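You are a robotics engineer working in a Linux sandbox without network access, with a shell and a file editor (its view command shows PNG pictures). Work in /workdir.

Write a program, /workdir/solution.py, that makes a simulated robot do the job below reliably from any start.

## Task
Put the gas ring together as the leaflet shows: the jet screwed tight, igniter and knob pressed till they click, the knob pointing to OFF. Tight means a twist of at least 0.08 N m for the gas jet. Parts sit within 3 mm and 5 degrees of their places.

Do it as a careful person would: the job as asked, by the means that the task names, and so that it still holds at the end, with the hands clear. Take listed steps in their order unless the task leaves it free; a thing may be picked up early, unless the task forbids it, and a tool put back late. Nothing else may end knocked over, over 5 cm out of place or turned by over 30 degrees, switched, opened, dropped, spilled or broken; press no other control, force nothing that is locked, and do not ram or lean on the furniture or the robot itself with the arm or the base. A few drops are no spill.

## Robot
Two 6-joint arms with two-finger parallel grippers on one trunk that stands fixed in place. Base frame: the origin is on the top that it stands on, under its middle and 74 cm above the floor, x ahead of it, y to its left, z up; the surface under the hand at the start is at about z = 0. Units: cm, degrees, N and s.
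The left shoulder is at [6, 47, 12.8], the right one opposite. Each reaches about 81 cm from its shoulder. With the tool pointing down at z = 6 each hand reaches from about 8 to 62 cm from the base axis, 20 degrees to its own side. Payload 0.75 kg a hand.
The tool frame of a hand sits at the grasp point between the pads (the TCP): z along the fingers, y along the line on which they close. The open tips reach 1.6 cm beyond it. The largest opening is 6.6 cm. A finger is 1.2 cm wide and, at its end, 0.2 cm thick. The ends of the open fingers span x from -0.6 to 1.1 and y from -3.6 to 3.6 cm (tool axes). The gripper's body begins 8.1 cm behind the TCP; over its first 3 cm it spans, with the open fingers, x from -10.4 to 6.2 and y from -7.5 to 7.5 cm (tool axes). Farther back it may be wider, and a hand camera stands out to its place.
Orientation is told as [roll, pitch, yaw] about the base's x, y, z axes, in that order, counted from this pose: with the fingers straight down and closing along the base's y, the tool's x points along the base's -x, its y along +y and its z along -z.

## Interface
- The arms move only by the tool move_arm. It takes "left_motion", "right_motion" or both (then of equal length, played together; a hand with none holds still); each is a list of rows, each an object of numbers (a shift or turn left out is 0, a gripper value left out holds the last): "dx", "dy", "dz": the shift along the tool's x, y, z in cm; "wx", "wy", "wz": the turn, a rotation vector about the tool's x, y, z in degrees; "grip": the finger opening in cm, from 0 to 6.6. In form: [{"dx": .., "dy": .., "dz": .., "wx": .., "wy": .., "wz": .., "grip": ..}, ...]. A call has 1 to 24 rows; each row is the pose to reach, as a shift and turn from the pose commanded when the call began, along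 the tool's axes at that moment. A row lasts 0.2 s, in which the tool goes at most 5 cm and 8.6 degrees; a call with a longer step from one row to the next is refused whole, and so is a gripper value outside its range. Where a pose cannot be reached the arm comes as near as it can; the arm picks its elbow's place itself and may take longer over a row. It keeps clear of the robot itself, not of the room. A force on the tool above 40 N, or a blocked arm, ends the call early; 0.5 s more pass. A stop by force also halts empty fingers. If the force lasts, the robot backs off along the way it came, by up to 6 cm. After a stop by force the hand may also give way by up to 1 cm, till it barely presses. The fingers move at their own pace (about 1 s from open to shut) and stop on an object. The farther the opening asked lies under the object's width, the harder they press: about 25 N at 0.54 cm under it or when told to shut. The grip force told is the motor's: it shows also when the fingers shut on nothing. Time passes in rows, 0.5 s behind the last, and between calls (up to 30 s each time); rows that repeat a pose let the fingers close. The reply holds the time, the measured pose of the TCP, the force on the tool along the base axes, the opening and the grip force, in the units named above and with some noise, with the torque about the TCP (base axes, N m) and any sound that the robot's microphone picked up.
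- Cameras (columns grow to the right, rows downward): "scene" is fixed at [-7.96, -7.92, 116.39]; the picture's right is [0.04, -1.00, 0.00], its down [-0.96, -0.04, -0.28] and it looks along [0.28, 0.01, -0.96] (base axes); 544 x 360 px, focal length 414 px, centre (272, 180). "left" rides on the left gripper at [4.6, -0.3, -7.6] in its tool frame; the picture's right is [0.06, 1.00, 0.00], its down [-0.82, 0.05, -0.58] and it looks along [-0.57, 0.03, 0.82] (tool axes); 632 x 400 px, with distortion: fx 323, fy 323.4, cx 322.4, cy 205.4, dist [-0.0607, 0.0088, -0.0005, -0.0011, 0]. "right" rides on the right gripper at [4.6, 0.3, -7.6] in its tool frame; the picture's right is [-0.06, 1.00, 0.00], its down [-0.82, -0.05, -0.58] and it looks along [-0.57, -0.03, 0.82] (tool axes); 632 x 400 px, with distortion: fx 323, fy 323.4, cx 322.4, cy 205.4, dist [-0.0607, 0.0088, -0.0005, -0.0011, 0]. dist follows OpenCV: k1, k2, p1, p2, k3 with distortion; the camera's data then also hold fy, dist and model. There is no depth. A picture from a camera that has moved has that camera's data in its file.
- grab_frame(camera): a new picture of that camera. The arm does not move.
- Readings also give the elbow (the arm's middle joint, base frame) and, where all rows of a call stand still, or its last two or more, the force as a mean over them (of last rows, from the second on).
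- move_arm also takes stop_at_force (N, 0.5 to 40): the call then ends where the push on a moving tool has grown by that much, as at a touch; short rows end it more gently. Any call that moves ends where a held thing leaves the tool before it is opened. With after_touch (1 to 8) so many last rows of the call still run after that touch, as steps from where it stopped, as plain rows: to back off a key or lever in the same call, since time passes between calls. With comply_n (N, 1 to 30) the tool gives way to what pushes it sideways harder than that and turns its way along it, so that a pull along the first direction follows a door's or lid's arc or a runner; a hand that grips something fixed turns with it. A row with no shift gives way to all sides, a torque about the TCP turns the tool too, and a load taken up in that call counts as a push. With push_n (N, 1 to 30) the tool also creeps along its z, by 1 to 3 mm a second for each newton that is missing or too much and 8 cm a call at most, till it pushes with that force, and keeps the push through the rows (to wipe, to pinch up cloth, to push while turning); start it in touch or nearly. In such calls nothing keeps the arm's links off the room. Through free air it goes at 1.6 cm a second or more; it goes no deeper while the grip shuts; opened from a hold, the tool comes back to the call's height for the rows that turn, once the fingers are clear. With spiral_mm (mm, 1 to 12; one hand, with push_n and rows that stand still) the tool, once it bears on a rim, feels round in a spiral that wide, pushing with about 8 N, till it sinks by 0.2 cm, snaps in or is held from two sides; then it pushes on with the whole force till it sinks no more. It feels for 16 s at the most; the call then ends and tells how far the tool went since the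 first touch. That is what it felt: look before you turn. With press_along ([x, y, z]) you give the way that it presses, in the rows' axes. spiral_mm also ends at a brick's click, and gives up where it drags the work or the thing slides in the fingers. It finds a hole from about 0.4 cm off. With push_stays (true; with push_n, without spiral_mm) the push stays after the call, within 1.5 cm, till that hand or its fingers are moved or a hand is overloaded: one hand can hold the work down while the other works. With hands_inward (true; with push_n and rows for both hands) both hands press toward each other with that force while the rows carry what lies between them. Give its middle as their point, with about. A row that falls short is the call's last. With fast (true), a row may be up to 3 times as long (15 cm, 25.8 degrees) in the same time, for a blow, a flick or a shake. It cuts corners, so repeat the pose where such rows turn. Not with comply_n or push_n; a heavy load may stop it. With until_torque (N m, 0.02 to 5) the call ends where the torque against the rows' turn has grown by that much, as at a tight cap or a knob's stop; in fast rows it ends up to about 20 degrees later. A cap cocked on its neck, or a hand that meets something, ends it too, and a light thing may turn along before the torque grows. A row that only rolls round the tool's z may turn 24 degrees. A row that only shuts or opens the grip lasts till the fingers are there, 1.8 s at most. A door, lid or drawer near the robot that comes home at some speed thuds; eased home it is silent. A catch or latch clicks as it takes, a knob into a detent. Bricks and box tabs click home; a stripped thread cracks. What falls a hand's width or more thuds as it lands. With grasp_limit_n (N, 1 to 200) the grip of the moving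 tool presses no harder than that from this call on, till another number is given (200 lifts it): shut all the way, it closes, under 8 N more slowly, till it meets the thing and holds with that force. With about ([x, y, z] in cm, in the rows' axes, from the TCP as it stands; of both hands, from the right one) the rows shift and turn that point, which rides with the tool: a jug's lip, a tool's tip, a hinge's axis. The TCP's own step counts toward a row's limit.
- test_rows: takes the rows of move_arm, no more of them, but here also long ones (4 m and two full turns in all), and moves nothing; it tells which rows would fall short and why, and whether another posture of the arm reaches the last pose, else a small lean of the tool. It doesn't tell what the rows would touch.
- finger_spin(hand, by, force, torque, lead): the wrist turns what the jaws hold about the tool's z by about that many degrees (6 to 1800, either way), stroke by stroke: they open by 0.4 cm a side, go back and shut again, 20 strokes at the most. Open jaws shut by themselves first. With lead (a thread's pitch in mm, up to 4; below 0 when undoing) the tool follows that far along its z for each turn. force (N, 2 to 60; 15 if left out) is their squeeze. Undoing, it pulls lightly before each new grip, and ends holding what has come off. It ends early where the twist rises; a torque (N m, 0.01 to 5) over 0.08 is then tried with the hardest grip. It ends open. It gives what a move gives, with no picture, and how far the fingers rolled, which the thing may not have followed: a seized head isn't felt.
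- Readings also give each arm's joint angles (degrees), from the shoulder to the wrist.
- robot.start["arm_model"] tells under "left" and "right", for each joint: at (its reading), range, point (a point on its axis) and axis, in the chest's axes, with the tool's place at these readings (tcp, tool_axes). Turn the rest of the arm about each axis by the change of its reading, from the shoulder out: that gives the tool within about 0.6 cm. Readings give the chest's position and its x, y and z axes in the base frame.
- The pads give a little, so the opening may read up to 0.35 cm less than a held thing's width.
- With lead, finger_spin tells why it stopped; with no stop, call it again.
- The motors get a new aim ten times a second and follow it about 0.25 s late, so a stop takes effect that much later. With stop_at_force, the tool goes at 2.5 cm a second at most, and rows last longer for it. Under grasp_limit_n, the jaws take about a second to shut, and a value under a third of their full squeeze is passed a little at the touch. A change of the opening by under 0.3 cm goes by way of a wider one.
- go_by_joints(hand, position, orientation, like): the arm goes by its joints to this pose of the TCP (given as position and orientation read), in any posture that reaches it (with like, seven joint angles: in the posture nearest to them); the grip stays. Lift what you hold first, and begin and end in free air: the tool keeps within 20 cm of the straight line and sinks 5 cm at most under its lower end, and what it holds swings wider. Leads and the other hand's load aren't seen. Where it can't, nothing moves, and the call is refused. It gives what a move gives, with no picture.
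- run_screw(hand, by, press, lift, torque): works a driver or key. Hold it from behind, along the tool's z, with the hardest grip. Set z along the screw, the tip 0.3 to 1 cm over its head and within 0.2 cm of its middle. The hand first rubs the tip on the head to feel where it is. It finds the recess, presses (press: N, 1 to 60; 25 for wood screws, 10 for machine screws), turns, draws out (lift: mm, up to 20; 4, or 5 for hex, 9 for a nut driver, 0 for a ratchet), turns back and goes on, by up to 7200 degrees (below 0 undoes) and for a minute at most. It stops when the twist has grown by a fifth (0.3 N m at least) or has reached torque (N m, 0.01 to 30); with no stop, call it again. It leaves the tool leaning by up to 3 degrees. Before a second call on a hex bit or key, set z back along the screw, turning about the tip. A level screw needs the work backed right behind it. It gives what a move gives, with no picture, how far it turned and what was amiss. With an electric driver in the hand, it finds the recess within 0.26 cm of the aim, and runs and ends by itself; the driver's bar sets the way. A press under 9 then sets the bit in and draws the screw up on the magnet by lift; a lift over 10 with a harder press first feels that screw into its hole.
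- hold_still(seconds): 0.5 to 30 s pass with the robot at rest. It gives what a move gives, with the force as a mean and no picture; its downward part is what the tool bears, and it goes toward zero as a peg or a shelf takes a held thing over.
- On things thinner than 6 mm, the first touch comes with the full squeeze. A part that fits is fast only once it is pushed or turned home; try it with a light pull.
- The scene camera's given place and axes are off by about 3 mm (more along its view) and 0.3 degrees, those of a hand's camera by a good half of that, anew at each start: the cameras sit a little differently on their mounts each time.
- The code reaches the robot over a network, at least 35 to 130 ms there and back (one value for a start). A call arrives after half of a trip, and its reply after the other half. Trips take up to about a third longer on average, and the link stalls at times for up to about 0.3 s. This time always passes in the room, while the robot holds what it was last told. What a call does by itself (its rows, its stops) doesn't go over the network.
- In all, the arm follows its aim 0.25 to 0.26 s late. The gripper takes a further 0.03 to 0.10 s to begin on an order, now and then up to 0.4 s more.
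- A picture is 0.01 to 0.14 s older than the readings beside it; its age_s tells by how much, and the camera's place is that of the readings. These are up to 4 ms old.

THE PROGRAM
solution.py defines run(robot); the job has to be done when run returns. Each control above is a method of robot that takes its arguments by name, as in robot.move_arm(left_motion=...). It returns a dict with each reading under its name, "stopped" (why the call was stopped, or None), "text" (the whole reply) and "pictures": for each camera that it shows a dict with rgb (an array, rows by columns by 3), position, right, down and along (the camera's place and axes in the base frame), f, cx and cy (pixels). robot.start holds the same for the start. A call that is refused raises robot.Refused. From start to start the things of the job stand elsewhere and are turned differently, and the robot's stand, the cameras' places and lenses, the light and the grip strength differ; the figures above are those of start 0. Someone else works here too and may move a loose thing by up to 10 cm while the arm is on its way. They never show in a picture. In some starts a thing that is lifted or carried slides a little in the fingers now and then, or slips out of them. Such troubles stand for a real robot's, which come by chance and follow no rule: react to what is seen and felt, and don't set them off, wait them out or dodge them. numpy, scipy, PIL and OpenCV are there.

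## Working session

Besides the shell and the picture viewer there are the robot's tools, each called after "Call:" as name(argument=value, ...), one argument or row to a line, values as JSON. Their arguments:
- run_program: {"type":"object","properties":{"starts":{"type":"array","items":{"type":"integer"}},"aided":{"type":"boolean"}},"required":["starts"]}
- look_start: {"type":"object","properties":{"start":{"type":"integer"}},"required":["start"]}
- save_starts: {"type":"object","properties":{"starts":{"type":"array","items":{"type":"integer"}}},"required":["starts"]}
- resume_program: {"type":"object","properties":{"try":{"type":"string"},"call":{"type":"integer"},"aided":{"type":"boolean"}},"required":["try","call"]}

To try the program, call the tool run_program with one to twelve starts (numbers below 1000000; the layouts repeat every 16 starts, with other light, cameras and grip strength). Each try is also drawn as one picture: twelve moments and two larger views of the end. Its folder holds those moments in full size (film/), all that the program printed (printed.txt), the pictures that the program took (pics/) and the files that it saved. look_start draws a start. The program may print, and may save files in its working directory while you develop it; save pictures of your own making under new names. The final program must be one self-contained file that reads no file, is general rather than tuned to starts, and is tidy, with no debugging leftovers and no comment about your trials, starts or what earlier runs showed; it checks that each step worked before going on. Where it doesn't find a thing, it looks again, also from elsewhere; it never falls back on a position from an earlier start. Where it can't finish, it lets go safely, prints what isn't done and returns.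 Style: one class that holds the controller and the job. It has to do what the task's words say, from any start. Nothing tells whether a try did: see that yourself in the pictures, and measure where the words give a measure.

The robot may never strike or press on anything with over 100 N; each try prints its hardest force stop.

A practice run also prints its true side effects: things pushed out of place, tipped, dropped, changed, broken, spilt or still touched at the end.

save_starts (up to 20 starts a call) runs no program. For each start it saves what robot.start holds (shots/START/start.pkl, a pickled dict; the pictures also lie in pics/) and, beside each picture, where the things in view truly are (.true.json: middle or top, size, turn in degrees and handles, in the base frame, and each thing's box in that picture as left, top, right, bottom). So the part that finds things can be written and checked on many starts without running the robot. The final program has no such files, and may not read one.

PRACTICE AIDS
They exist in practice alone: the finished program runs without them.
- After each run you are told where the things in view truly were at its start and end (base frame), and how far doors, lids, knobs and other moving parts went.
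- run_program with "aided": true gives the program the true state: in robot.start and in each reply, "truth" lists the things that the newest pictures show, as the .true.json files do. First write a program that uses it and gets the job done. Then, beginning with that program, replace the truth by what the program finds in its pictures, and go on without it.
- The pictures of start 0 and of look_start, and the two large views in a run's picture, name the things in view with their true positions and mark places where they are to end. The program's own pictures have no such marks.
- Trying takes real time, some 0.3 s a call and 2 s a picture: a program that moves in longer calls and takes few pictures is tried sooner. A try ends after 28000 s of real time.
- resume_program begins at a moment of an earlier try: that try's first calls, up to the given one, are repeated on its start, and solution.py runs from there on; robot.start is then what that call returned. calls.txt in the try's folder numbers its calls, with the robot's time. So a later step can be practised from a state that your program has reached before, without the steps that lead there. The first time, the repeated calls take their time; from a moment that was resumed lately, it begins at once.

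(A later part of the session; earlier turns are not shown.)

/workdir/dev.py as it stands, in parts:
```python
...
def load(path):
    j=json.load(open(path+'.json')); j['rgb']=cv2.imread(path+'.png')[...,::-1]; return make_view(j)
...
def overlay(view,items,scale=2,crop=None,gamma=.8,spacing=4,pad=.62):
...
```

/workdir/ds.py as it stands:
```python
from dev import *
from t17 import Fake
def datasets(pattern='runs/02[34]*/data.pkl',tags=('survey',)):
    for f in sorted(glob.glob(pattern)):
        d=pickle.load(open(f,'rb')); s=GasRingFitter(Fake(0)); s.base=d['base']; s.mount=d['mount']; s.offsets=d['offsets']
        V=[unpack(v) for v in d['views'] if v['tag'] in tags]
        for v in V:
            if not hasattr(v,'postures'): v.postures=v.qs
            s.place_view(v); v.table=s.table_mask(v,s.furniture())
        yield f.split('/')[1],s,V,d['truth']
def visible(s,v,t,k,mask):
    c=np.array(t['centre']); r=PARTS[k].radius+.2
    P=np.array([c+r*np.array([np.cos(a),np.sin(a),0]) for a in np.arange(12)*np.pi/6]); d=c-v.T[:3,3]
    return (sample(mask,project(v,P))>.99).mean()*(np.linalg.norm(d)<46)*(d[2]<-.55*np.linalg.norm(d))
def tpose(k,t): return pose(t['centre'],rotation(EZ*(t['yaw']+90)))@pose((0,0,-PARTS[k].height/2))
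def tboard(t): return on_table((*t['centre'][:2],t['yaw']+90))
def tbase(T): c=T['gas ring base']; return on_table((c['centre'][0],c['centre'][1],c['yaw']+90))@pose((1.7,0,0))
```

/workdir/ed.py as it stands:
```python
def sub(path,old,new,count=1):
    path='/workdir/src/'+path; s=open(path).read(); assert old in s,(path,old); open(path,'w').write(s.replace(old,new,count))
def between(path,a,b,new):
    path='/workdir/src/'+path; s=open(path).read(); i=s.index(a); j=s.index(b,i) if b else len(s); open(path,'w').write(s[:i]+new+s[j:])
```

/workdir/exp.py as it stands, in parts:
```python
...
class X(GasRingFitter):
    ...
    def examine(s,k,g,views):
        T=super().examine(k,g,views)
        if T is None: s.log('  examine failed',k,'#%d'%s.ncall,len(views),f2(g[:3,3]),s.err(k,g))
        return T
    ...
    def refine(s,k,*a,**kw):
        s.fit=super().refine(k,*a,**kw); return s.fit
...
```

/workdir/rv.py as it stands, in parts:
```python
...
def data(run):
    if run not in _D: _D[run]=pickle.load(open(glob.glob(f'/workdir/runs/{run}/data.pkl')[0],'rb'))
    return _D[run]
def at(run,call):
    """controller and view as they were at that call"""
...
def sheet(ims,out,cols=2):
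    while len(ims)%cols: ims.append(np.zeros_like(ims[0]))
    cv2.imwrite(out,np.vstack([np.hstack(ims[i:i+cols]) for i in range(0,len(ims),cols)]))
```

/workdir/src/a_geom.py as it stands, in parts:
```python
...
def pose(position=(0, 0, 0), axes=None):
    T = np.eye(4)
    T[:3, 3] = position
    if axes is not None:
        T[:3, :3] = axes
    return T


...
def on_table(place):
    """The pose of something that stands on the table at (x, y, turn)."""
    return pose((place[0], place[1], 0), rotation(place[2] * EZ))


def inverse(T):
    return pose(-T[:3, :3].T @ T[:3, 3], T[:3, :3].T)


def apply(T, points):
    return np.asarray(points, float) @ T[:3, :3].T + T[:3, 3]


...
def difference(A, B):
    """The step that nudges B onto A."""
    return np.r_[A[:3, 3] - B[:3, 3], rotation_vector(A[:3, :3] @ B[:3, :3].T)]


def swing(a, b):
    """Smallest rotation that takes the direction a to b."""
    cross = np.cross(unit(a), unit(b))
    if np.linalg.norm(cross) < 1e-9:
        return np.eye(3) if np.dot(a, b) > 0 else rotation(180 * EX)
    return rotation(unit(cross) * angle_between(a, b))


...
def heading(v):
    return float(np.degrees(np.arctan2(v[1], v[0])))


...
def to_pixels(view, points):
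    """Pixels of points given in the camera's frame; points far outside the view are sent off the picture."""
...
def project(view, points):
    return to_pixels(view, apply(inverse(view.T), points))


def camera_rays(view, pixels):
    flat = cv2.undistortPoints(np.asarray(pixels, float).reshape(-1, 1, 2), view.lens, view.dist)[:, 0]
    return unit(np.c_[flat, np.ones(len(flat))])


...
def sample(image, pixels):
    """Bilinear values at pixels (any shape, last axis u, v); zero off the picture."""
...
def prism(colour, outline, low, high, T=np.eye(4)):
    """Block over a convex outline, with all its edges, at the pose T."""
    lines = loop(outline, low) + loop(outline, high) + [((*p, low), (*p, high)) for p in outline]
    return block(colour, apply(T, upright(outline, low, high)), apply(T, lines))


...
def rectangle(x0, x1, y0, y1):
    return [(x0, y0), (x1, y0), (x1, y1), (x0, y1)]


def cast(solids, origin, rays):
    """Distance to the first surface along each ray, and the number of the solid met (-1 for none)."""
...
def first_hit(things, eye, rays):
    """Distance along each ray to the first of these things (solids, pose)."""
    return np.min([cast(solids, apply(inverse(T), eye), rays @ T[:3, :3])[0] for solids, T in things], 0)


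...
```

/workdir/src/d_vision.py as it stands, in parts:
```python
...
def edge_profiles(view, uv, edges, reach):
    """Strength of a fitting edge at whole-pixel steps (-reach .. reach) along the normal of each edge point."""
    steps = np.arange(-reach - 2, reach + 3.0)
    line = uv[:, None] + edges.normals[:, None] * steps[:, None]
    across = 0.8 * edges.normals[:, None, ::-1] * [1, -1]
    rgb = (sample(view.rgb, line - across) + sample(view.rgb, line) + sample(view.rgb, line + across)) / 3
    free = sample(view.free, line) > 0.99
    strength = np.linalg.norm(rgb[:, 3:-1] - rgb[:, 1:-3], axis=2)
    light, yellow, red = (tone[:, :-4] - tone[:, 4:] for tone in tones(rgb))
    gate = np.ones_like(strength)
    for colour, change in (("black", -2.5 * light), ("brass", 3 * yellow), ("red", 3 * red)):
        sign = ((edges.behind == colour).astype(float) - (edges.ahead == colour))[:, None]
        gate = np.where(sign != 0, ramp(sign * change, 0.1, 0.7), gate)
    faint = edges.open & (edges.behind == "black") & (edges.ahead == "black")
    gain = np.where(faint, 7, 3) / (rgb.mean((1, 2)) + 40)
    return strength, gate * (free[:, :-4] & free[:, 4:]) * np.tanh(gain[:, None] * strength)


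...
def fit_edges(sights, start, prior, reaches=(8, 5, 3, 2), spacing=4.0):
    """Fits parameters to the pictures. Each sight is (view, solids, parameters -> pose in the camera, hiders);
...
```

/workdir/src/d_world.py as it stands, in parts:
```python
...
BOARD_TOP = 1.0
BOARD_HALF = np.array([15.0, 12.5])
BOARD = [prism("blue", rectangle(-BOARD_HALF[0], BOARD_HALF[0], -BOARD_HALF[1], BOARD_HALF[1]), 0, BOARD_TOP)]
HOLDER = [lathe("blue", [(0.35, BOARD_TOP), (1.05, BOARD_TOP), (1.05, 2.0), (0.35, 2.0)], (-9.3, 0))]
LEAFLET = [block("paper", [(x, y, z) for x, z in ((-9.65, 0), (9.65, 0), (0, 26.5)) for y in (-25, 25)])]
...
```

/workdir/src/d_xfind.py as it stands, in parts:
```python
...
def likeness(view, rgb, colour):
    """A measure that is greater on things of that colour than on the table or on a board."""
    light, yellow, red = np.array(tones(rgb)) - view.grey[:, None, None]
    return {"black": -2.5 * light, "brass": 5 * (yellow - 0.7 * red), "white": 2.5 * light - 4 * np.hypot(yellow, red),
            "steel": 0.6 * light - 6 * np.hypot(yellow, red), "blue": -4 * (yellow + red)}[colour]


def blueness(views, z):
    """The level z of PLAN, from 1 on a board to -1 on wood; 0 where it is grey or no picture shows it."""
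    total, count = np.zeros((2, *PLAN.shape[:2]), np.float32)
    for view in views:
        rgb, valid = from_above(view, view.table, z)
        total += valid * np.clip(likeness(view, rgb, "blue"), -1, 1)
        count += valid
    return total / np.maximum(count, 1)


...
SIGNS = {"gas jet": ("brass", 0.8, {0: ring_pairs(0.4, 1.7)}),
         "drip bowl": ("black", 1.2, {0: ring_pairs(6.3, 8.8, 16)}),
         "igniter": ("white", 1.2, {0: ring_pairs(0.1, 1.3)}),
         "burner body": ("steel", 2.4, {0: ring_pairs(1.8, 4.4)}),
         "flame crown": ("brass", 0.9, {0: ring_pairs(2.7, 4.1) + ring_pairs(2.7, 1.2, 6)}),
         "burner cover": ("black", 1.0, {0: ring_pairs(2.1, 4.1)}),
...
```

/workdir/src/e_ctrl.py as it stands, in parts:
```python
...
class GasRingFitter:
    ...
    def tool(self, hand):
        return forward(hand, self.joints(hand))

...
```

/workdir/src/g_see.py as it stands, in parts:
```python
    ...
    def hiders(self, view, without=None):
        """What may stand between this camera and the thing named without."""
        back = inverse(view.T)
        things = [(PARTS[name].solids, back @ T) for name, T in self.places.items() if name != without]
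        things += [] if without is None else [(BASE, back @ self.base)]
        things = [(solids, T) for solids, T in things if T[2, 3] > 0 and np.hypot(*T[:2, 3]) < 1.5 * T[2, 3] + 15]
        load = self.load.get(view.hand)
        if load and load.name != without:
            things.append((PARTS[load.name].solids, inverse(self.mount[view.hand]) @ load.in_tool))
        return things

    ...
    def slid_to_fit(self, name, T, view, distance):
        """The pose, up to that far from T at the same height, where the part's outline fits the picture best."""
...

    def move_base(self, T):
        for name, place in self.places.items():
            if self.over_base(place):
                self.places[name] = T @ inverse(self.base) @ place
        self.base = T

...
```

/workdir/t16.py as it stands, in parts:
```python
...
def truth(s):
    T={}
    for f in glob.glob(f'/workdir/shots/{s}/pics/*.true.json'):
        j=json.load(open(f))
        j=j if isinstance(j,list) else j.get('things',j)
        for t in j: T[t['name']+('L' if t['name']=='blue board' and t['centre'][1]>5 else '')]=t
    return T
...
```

```bash
cd /workdir; cat > t49.py <<'E'
from rv import *
ims=[]
d=data('032_start0'); print([(p['call'],p['tag']) for p in d['views'] if 74<p['call']<92])
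for c in [p['call'] for p in d['views'] if 74<p['call']<83]:
    s,v=at('032_start0',c); ims.append(overlay(v,[(PARTS[JET].solids,s.places[JET])],crop=400,pad=1.3))
d=data('032_start19'); print([(p['call'],p['tag']) for p in d['views'] if 183<p['call']<200])
for c in [p['call'] for p in d['views'] if 183<p['call']<196][:4]:
    s,v=at('032_start19',c); ims.append(overlay(v,[(PARTS[BOWL].solids,s.places[BOWL])],crop=400,pad=.55,gamma=.6))
sheet(ims,'v/a.png',4)
E
python t49.py
```

```text
[(76, 'locate gas jet'), (78, 'locate gas jet'), (80, 'approach gas jet'), (82, 'approach gas jet'), (85, 'locate gas jet'), (87, 'locate gas jet'), (89, 'approach gas jet'), (91, 'approach gas jet')]
[(185, 'locate drip bowl'), (187, 'locate drip bowl'), (189, 'approach drip bowl'), (191, 'approach drip bowl'), (198, 'approach drip bowl')]
```

View /workdir/v/a.png

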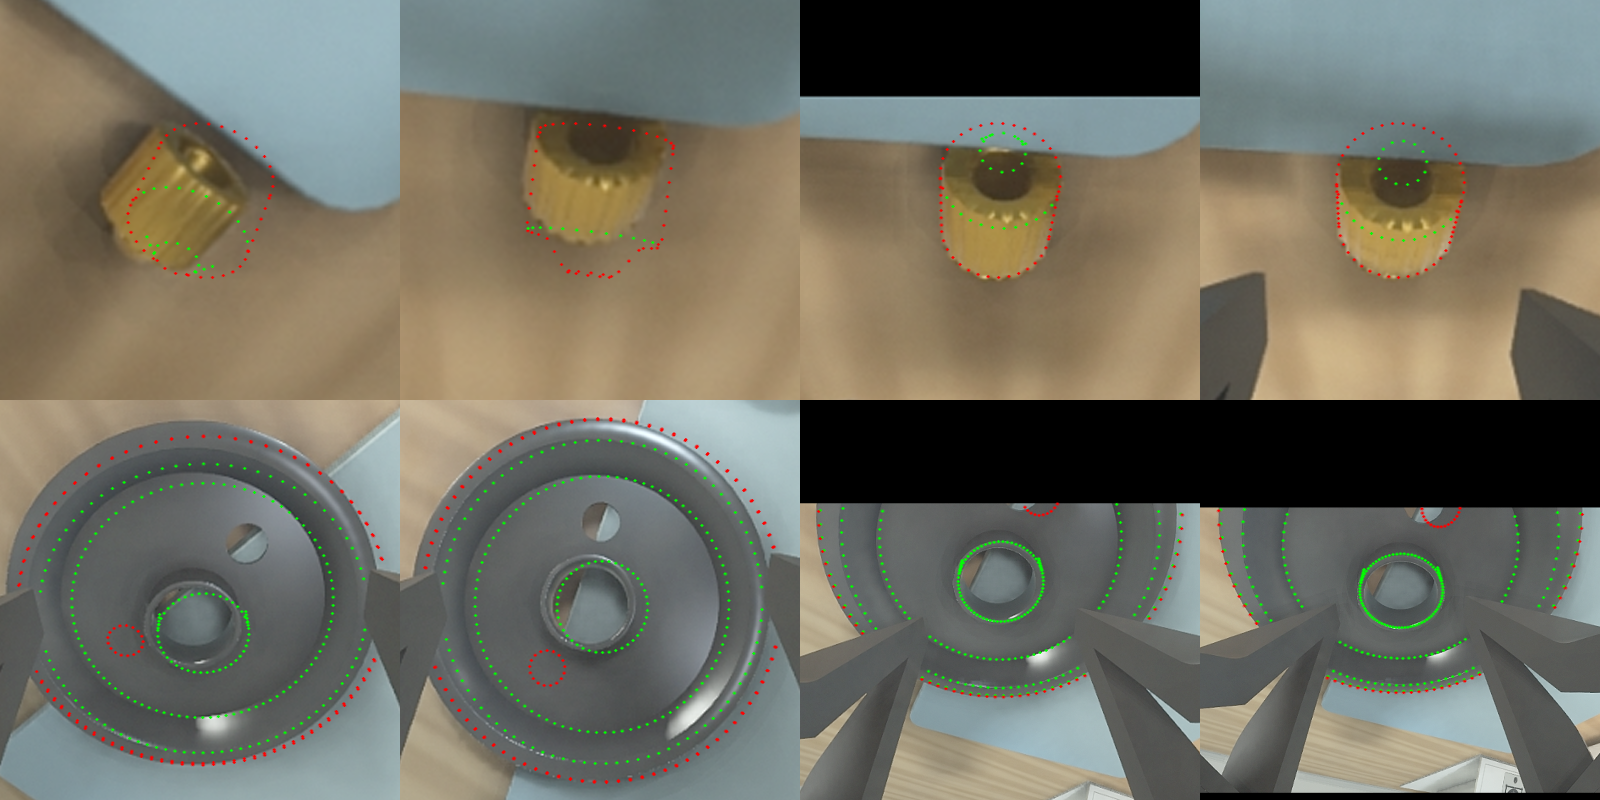

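```bash
cd /workdir; cat > t50.py <<'E'
from rv import *
import exp
run='032_start0'
s,v2=at(run,78); _,v1=at(run,76); _,v3=at(run,80); _,v4=at(run,82)
g=s.places[JET]; print(g[:3,2],v2.truth[JET]); print([ (B[:2,3],heading(B[:2,0])) for B in s.boards], v2.truth['blue boardL'])
o=s.refine
def ref(*a,**k):
    f=o(*a,**k); 
    if len(a[2])>1 or SHOW: print('   ',len(a[2]),'q%.2f'%f.quality,[round(m.quality,2) for m in f.matches],f.T[:3,2],apply(f.T,PARTS[JET].middle))
    return f
s.refine=ref; SHOW=1
T=s.examine(JET,g,[v1,v2]); print(T[:3,2])
ims=[]
for v in (v1,v2,v3,v4):
    f=o(JET,s.slid_to_fit(JET,g,v,1.0)[1],[v],(.5,.5,.3,5,5,10)); print('right',f.quality,f.T[:3,2]); ims.append(overlay(v,[(PARTS[JET].solids,f.T),(BOARD,max(s.boards,key=lambda B:B[1,3]))][:1],crop=400,pad=1))
for v in (v1,v2,v3,v4):
    f=o(JET,s.slid_to_fit(JET,T,v,1.0)[1],[v],(.5,.5,.3,5,5,10)); print('flip',f.quality,f.T[:3,2]); ims.append(overlay(v,[(PARTS[JET].solids,f.T)],crop=400,pad=1))
sheet(ims,'v/a.png',4)
E
python t50.py
```

```text
[0.07 0.46 0.89] {'name': 'gas jet', 'centre': [23.1, 39.9, 0.8], 'size': [1.7, 1.7, 1.7], 'yaw': 174.0, 'tilt': 89, 'foot_top_z': [-0.4, 2.0]}
[(array([34.9 , 24.99]), -4.0), (array([ 33.82, -38.76]), 6.000000000000001)] {'name': 'blue board', 'centre': [34.4, 25.1, 1.0], 'size': [25.0, 30.0, 2.0], 'yaw': -95.0, 'tilt': 0, 'foot_top_z': [0.0, 2.0]}
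    2 q0.34 [np.float64(0.35), np.float64(0.33)] [0.12 0.47 0.87] [23.47 39.35  1.47]
    1 q0.36 [np.float64(0.36)] [ 0.03 -0.02  1.  ] [23.46 40.03  0.83]
    1 q0.30 [np.float64(0.3)] [0.05 0.3  0.95] [23.44 39.15  1.76]
    2 q0.41 [np.float64(0.47), np.float64(0.34)] [ 0.08 -0.01  1.  ] [23.46 39.84  0.9 ]
    2 q0.35 [np.float64(0.42), np.float64(0.29)] [0.19 0.3  0.94] [23.54 39.38  1.57]
    1 q0.55 [np.float64(0.55)] [-0.09 -1.    0.02] [23.42 39.38  0.86]
    1 q0.42 [np.float64(0.42)] [ 0.91 -0.35  0.21] [23.43 39.86  0.9 ]
    1 q0.24 [np.float64(0.24)] [ 0.03 -1.    0.04] [23.42 39.67  0.9 ]
    1 q0.40 [np.float64(0.4)] [ 1.   -0.05 -0.02] [23.46 39.93  0.85]
    2 q0.60 [np.float64(0.62), np.float64(0.57)] [-0.08 -0.99  0.08] [23.42 39.33  0.92]
    2 q0.43 [np.float64(0.46), np.float64(0.39)] [ 0.93 -0.31  0.18] [23.45 39.8   0.94]
    1 q0.25 [np.float64(0.25)] [ 0.35 -0.53 -0.77] [23.4  39.67  0.84]
    1 q0.31 [np.float64(0.31)] [-0.05 -0.61 -0.79] [23.41 39.27  0.82]
    1 q0.36 [np.float64(0.36)] [-0.06  0.52 -0.85] [23.41 39.18  1.  ]
    1 q0.36 [np.float64(0.36)] [-0.    0.59 -0.81] [23.43 39.3   0.99]
    2 q0.42 [np.float64(0.45), np.float64(0.39)] [-0.14  0.58 -0.8 ] [23.39 39.71  0.72]
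    2 q0.41 [np.float64(0.42), np.float64(0.41)] [-0.15  0.56 -0.81] [23.39 39.73  0.7 ]
    1 q0.23 [np.float64(0.23)] [-0.02 -0.37 -0.93] [23.41 38.62  1.55]
    1 q0.28 [np.float64(0.28)] [-0.02  0.01 -1.  ] [23.42 39.38  0.84]
    2 q0.35 [np.float64(0.41), np.float64(0.29)] [-0.15  0.04 -0.99] [23.4  39.63  0.68]
    2 q0.33 [np.float64(0.41), np.float64(0.24)] [-0.22 -0.37 -0.9 ] [23.47 39.15  1.21]
[-0.08 -0.99  0.08]
right 0.5106276373958976 [0.23 0.42 0.88]
right 0.41528229816079537 [0.05 0.56 0.83]
right 0.4686246763045062 [0.05 0.65 0.75]
right 0.3549691413563965 [0.04 0.57 0.82]
flip 0.6329879970564344 [-0.08 -0.99  0.08]
flip 0.5907064456936023 [-0.07 -0.99  0.08]
flip 0.5762596019459247 [-0.08 -0.99  0.09]
flip 0.3259119829264661 [-0.07 -0.99  0.11]
```

View /workdir/v/a.png

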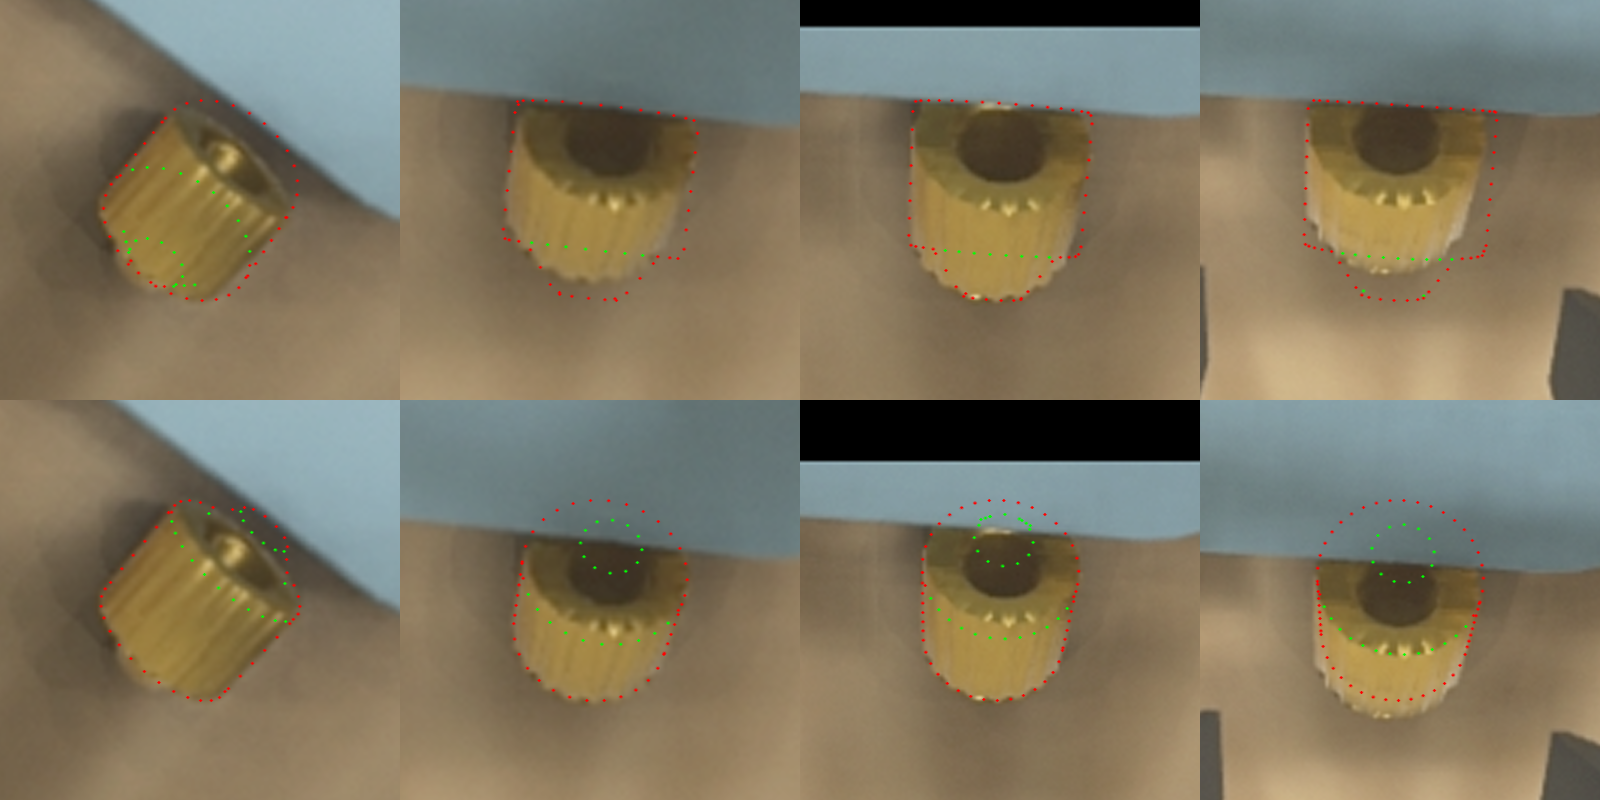

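```bash
cd /workdir; python - <<'E'
from ed import *
sub('d_vision.py','''("brass", 3 * yellow), ("red", 3 * red)):''','''("brass", 3 * yellow), ("red", 3 * red), ("blue", -2 * (yellow + red))):''')
sub('g_see.py','''        things += [] if without is None else [(BASE, back @ self.base)]
        things = [(solids, T) for solids, T in things if T[2, 3] > 0 and np.hypot(*T[:2, 3]) < 1.5 * T[2, 3] + 15]
''','''        things += [] if without is None else [(BASE, back @ self.base)]
        things = [(solids, T) for solids, T in things if T[2, 3] > 0 and np.hypot(*T[:2, 3]) < 1.5 * T[2, 3] + 15]
        things += [(BOARD_CORE, back @ T) for T in self.boards if without in (JET, IGNITER, KNOB)]
''')
sub('d_world.py','''HOLDER =''','''BOARD_CORE = [prism("blue", rectangle(-BOARD_HALF[0], BOARD_HALF[0], -BOARD_HALF[1], BOARD_HALF[1]), 0, BOARD_TOP)]
HOLDER =''')
sub('g_see.py','''    def move_base(self, T):''','''    def measure_boards(self, view, point):
        """Fits the edges of the boards that lie near point."""
        camera = inverse(view.T)
        for number, T in enumerate(self.boards):
            if np.all(np.abs(apply(inverse(T), point)[:2]) < BOARD_HALF + 6):
                x, _, (match,) = fit_edges([(view, BOARD, lambda x: camera @ T @ on_table(x), ())], np.zeros(3),
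                                           lambda x: x / (0.3, 0.3, 0.7), (20, 12, 6, 3), 8.0)
                if match.count > 8:
                    self.boards[number] = T @ on_table(x)

    def move_base(self, T):''')
E
cat > t50.py <<'E'
from rv import *
import exp
run='032_start0'
s,v2=at(run,78); _,v1=at(run,76); _,v3=at(run,80); _,v4=at(run,82)
ims=[];ims2=[]
R=pose((23.42,39.35,.83),swing(EZ,(0.08,1,0)))@pose(-PARTS[JET].middle); F=pose((23.42,39.35,.83),swing(EZ,(-0.08,-1,0)))@pose(-PARTS[JET].middle)
for v in (v1,v2,v3,v4):
    old=list(s.boards); s.measure_boards(v,R[:3,3]); print([difference(a,b) for a,b in zip(s.boards,old)])
    ims2.append(cv2.resize(overlay(v,[(BOARD,B) for B in s.boards],scale=1,spacing=8),(400,400)))
    for T in (F,R):
        sc,T=s.slid_to_fit(JET,T,v,1.0); f=s.refine(JET,T,[v],(.5,.5,.3,5,5,10)); print('  slide %.2f q %.2f'%(sc,f.quality),f.T[:3,2],apply(f.T,PARTS[JET].middle))
    ims.append(overlay(v,[(PARTS[JET].solids,f.T)],crop=400,pad=1))
sheet(ims+ims2,'v/a.png',4)
E
python t50.py
```

```text
[array([-0.03, -0.03,  0.  ,  0.  ,  0.  , -0.44]), array([0., 0., 0., 0., 0., 0.])]
  slide 0.50 q 0.61 [-0.08 -1.    0.04] [23.5  39.36  0.95]
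  slide 0.44 q 0.55 [0.09 0.99 0.05] [23.52 39.86  0.86]
[array([-0.06,  0.03,  0.  ,  0.  ,  0.  ,  0.  ]), array([0., 0., 0., 0., 0., 0.])]
  slide 0.43 q 0.73 [-0.08 -1.   -0.  ] [23.42 39.32  0.88]
  slide 0.37 q 0.70 [ 0.08  0.99 -0.09] [23.45 39.72  0.92]
[array([0.3 , 0.01, 0.  , 0.  , 0.  , 0.06]), array([0., 0., 0., 0., 0., 0.])]
  slide 0.43 q 0.72 [-0.1  -0.99 -0.04] [23.41 39.42  0.84]
  slide 0.32 q 0.39 [0.09 1.   0.03] [23.42 39.44  0.88]
[array([-0.27,  0.04,  0.  ,  0.  ,  0.  ,  0.04]), array([0., 0., 0., 0., 0., 0.])]
  slide 0.42 q 0.44 [-0.07 -1.    0.01] [23.37 39.22  0.74]
  slide 0.36 q 0.38 [0.03 1.   0.01] [23.36 39.17  0.71]
```

View /workdir/v/a.png

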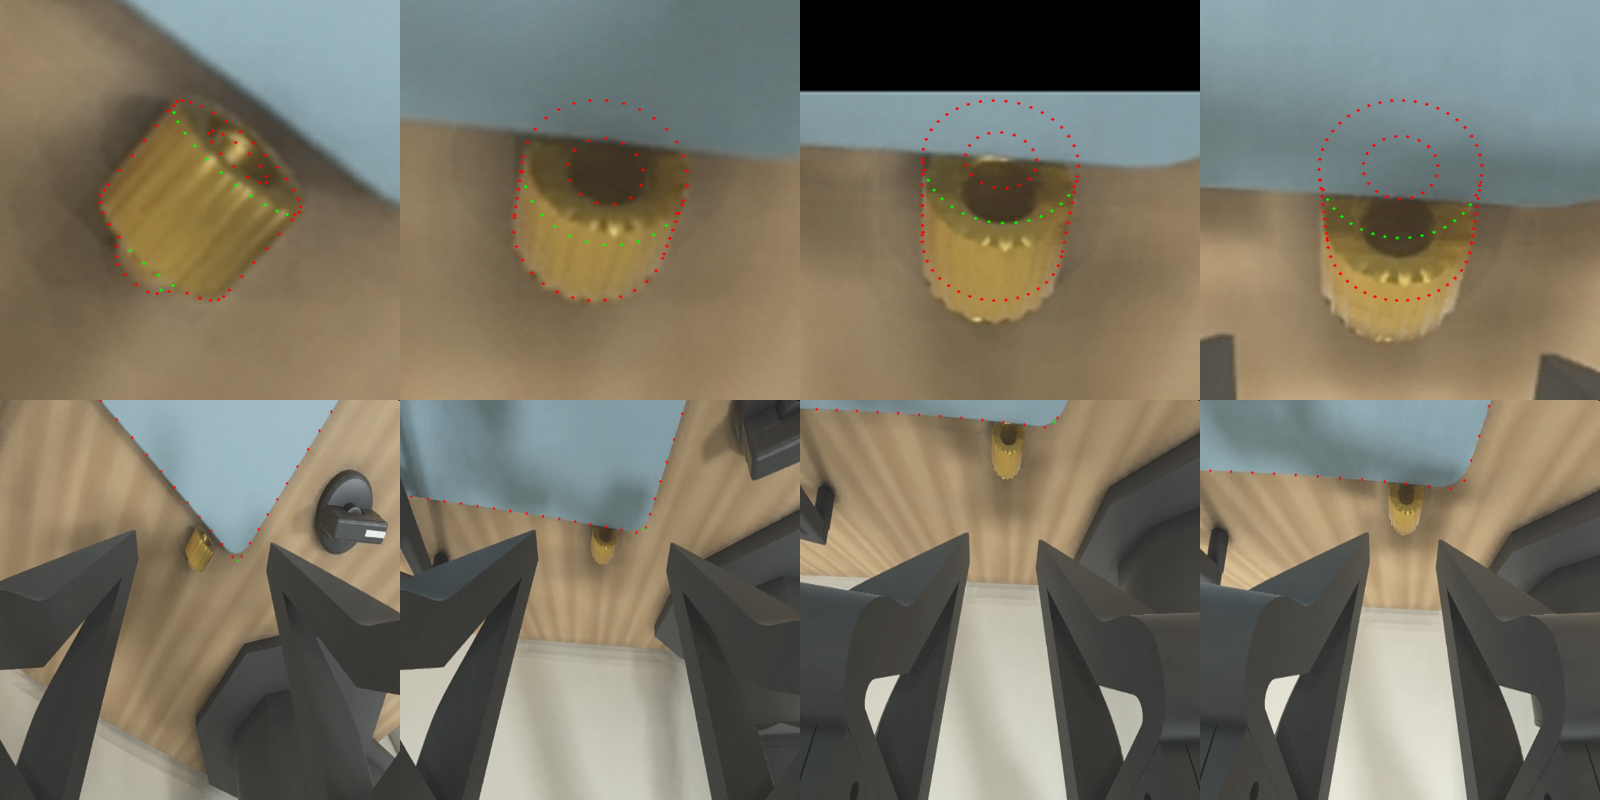

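```bash
cd /workdir; python - <<'E'
from ed import *
sub('d_xfind.py','''def blueness(views, z):''','''def colour_agreement(view, name, T, hiders):
    """How well the part's colour shows just where a part at T would show it (a correlation)."""
    part, colour, seen = PARTS[name], SIGNS[name][0], inverse(view.T) @ T
    middle, steps = apply(seen, part.middle), np.linspace(-2.0, 2.0, 28) * part.radius
    pixels = to_pixels(view, middle + np.array([(u, v, 0) for u in steps for v in steps]))
    pixels = pixels[sample(view.free, pixels) > 0.99]
    if len(pixels) < 100:
        return 0.0
    rays = camera_rays(view, pixels)
    depth, which = cast(part.solids, inverse(seen)[:3, 3], rays @ seen[:3, :3])
    shows = np.array([solid.colour == colour for solid in part.solids] + [False])[which]
    shows &= depth < first_hit(hiders, np.zeros(3), rays) if hiders else True
    measure = likeness(view, sample(view.rgb, pixels)[None], colour)[0]
    measure = np.clip(measure, *np.percentile(measure, (45, 85)))
    return float(np.corrcoef(shows, measure)[0, 1]) if shows.any() and np.ptp(measure) else 0.0


def blueness(views, z):''')
E
cat > t50.py <<'E'
from rv import *
import exp
run='032_start0'
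s,v2=at(run,78); _,v1=at(run,76); _,v3=at(run,80); _,v4=at(run,82)
ims=[];ims2=[]
R=pose((23.42,39.75,.83),swing(EZ,(0.08,1,0)))@pose(-PARTS[JET].middle); F=pose((23.42,39.35,.83),swing(EZ,(-0.08,-1,0)))@pose(-PARTS[JET].middle)
for v in (v1,v2,v3,v4):
    s.measure_boards(v,R[:3,3])
    for T in (F,R,s.places[JET]):
        sc,T2=s.slid_to_fit(JET,T,v,1.0); f=s.refine(JET,T,[v],(.5,.5,.3,5,5,10)); H=s.hiders(v,JET)
        print('  slide %.2f a %.2f | q %.2f a %.2f'%(sc,colour_agreement(v,JET,T2,H),f.quality,colour_agreement(v,JET,f.T,H)),f.T[:3,2],apply(f.T,PARTS[JET].middle))
        if T is R or len(ims)%2: pass
    m=likeness(v,v.rgb,'brass'); c=project(v,apply(R,PARTS[JET].middle)).astype(int); m=np.pad(m,60)[c[1]+10:c[1]+110,c[0]+10:c[0]+110]
    ims.append(cv2.resize(np.clip(m*60+60,0,255).astype(np.uint8),(400,400))); print()
sheet(ims,'v/a.png',4)
E
python t50.py
```

```text
  slide 0.50 a 0.90 | q 0.62 a 0.91 [-0.08 -1.    0.04] [23.5  39.36  0.94]
  slide 0.42 a 0.90 | q 0.51 a 0.92 [0.08 1.   0.03] [23.51 39.87  0.82]
  slide 0.38 a 0.86 | q 0.41 a 0.83 [0.13 0.47 0.87] [23.62 39.37  1.71]

  slide 0.43 a 0.85 | q 0.73 a 0.85 [-0.08 -1.   -0.  ] [23.42 39.32  0.88]
  slide 0.38 a 0.92 | q 0.70 a 0.92 [ 0.08  0.99 -0.1 ] [23.45 39.76  0.9 ]
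  slide 0.28 a 0.83 | q 0.35 a 0.84 [0.04 0.52 0.85] [23.43 39.19  1.55]

  slide 0.43 a 0.89 | q 0.72 a 0.90 [-0.1  -0.99 -0.04] [23.41 39.42  0.84]
  slide 0.38 a 0.92 | q 0.64 a 0.92 [ 0.08  0.99 -0.07] [23.45 39.82  0.88]
  slide 0.30 a 0.84 | q 0.30 a 0.86 [0.07 0.45 0.89] [23.43 39.52  1.38]

  slide 0.42 a 0.75 | q 0.56 a 0.89 [-0.13 -0.99 -0.03] [23.4  39.44  0.84]
  slide 0.37 a 0.88 | q 0.50 a 0.91 [ 0.15  0.99 -0.05] [23.47 39.94  0.83]
  slide 0.29 a 0.80 | q 0.30 a 0.85 [0.04 0.51 0.86] [23.39 39.31  1.47]
```

View /workdir/v/a.png

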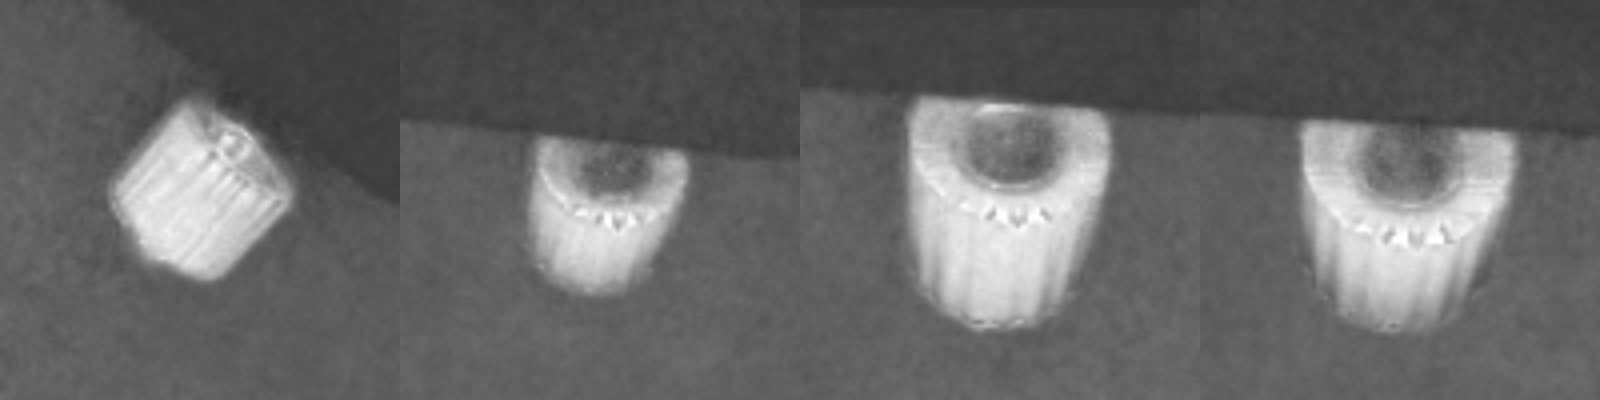

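```bash
cd /workdir; cat > t51.py <<'E'
from rv import *
ims=[]
for run,a,b in (('032_start33',75,90),('032_start7',69,100),('032_start19',66,110)):
    d=data(run); cs=[p['call'] for p in d['views'] if a<p['call']<b and 'jet' in p['tag']]; print(run,cs)
    for c in cs[-4:] if run!='032_start19' else cs[:8]:
        s,v=at(run,c); l=s.load[v.hand]; T=v.tool@l.in_tool if l else s.places.get(JET)
        if T is None: continue
        ims.append(overlay(v,[(PARTS[JET].solids,T)],crop=400,pad=1,spacing=30))
sheet(ims,'v/a.png',4)
E
python t51.py; sed -n '/CHECKPOINT 66/,/twist/p' runs/032_start19/log.txt | cut -c1-170
```

```text
032_start33 [78, 80, 82, 86]
032_start7 [71, 73, 75, 77, 79, 83, 85, 94]
032_start19 [68, 70, 72, 77, 81, 83, 92, 94, 96, 101, 105, 107]
CHECKPOINT 66 gas jet t=123 real=192
located gas jet #70 [28.94 46.68 1.48] err[-0.04 -0.02 -0.08] T143/143
approach gas jet left tilt -140 cost 2.7 pad [0.35 1.25] goal [25.47 4.04 6.83] T90 real=233
  down q0.56 err[-0.10 0.02 -0.01] T143/143 miss [-0.01 -0.01 0.05 0.06 0.06 0.11] #78 F[0.40 -0.40 1.10] w3.40
  load q0.37 s0.42 [-0.03 -0.00 0.17 -0.09 3.38 -0.22] err[-0.06 0.05 -0.20] T147/143 #81 F[-0.20 -0.10 -1.70] w1.57
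  load q0.52 s0.57 [0.00 0.01 -0.17 -0.25 -3.63 -0.53] err[0.03 0.02 0.06] T86/86 #83 F[-1.90 2.60 -0.20] w1.57
  lowered 0.64 [-0.06 -0.03 0.64 -0.56 0.26 0.07] #87 F[-0.30 2.60 9.20] w1.57 TRUE [-12.17 4.74 0.35] y210.0 t90
     base [0.10 0.02 0.00 -0.11 -0.16 -0.11]
INSPECT gas jet #94 q0.67 SEEN [-12.24 4.83 0.41] y25.4 t92.4 TRUE [-12.28 4.83 0.35] y209.0 t89 False
located gas jet #94 [25.53 4.23 6.90] err[0.19 0.14 0.06] T92/89
approach gas jet left tilt -45 cost 6.3 pad [0.35 1.05] goal [36.83 -1.49 5.62] T0 real=277
  down q0.76 err[0.10 0.18 0.11] T90/89 miss [-0.00 -0.01 0.06 0.04 0.02 0.28] #102 F[-0.60 -1.30 0.40] w3.35
  load q0.75 s0.92 [-0.09 0.01 0.01 0.05 -1.85 -0.11] err[0.09 0.19 0.02] T88/90 #105 F[-0.60 -0.80 -2.00] w1.61
  load q0.62 s0.77 [-0.00 -0.00 -0.01 -0.07 -0.11 0.19] err[0.12 0.16 0.09] T1/2 #107 F[-0.10 0.30 1.10] w1.61
     base [0.04 0.06 0.02 0.03 -0.35 0.63]
      SEEN [0.16 0.07 3.20] y-90.6 t0.5 TRUE [0.20 0.07 3.15] y237.0 t2
  load q0.70 s0.83 [-0.00 0.01 0.02 0.02 -0.58 -0.03] err[0.11 0.12 0.09] T0/3 #112 F[-0.90 1.50 -0.40] w1.61
     base [0.02 0.04 0.07 0.14 -0.30 0.15]
      SEEN [-0.02 0.01 1.13] y-90.2 t0.1 TRUE [-0.00 0.06 1.15] y238.0 t3
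  lined up [-0.03 0.01 1.13 -0.14 0.03 -0.18] #112 F[-0.90 1.50 -0.40] w1.61
  lowered 0.17 [0.09 -0.14 0.18 -0.66 -0.06 0.06] #114 F[-1.90 3.20 8.50] w1.60 TRUE [0.11 -0.14 0.65] y239.0 t2
    #115 t=224.2 ['the left tool went since the first touch: [-0.12, 0.05, -0.21]', 'stopped in row 2 (left hand): it sank and bears again, or is held from two sides; the
  SPIRAL [-0.12 0.03 -0.19 -0.35 -0.40 0.12] #115 F[0.50 -1.10 -1.40] w1.59 TRUE [0.00 -0.04 0.35] y243.0 t0
  load q0.58 s0.68 [0.05 0.00 0.00 0.25 -0.38 -0.63] err[0.14 0.11 -0.02] T1/0 #116 F[0.50 -1.10 -1.40] w1.59
     base [0.06 -0.02 0.04 -0.09 -0.36 -0.03]
      SEEN [-0.03 -0.07 0.37] y-89.5 t1.2 TRUE [0.00 -0.04 0.45] y243.0 t0
  press_home True #116 F[0.50 -1.10 -1.40] w1.59
     base [0.06 -0.05 0.06 0.08 -0.44 -0.21]
INSPECT gas jet #120 q0.75 SEEN [0.01 0.05 0.43] y-89.5 t2.4 TRUE [0.00 -0.04 0.35] y243.0 t0 True
approach gas jet right tilt 0 cost 1.3 pad [0.   1.05] goal [36.85 -1.47 6.00] T0 real=320
  down q0.76 err[0.14 0.01 0.10] T0/0 miss [0.05 0.04 -0.02 0.68 -0.11 0.19] #128 F[1.20 -0.90 -1.60] w3.37
  twist (288, 12) 288 False [0.05 -0.08 0.48] #134 4 0.25] y-43.0 t0
```

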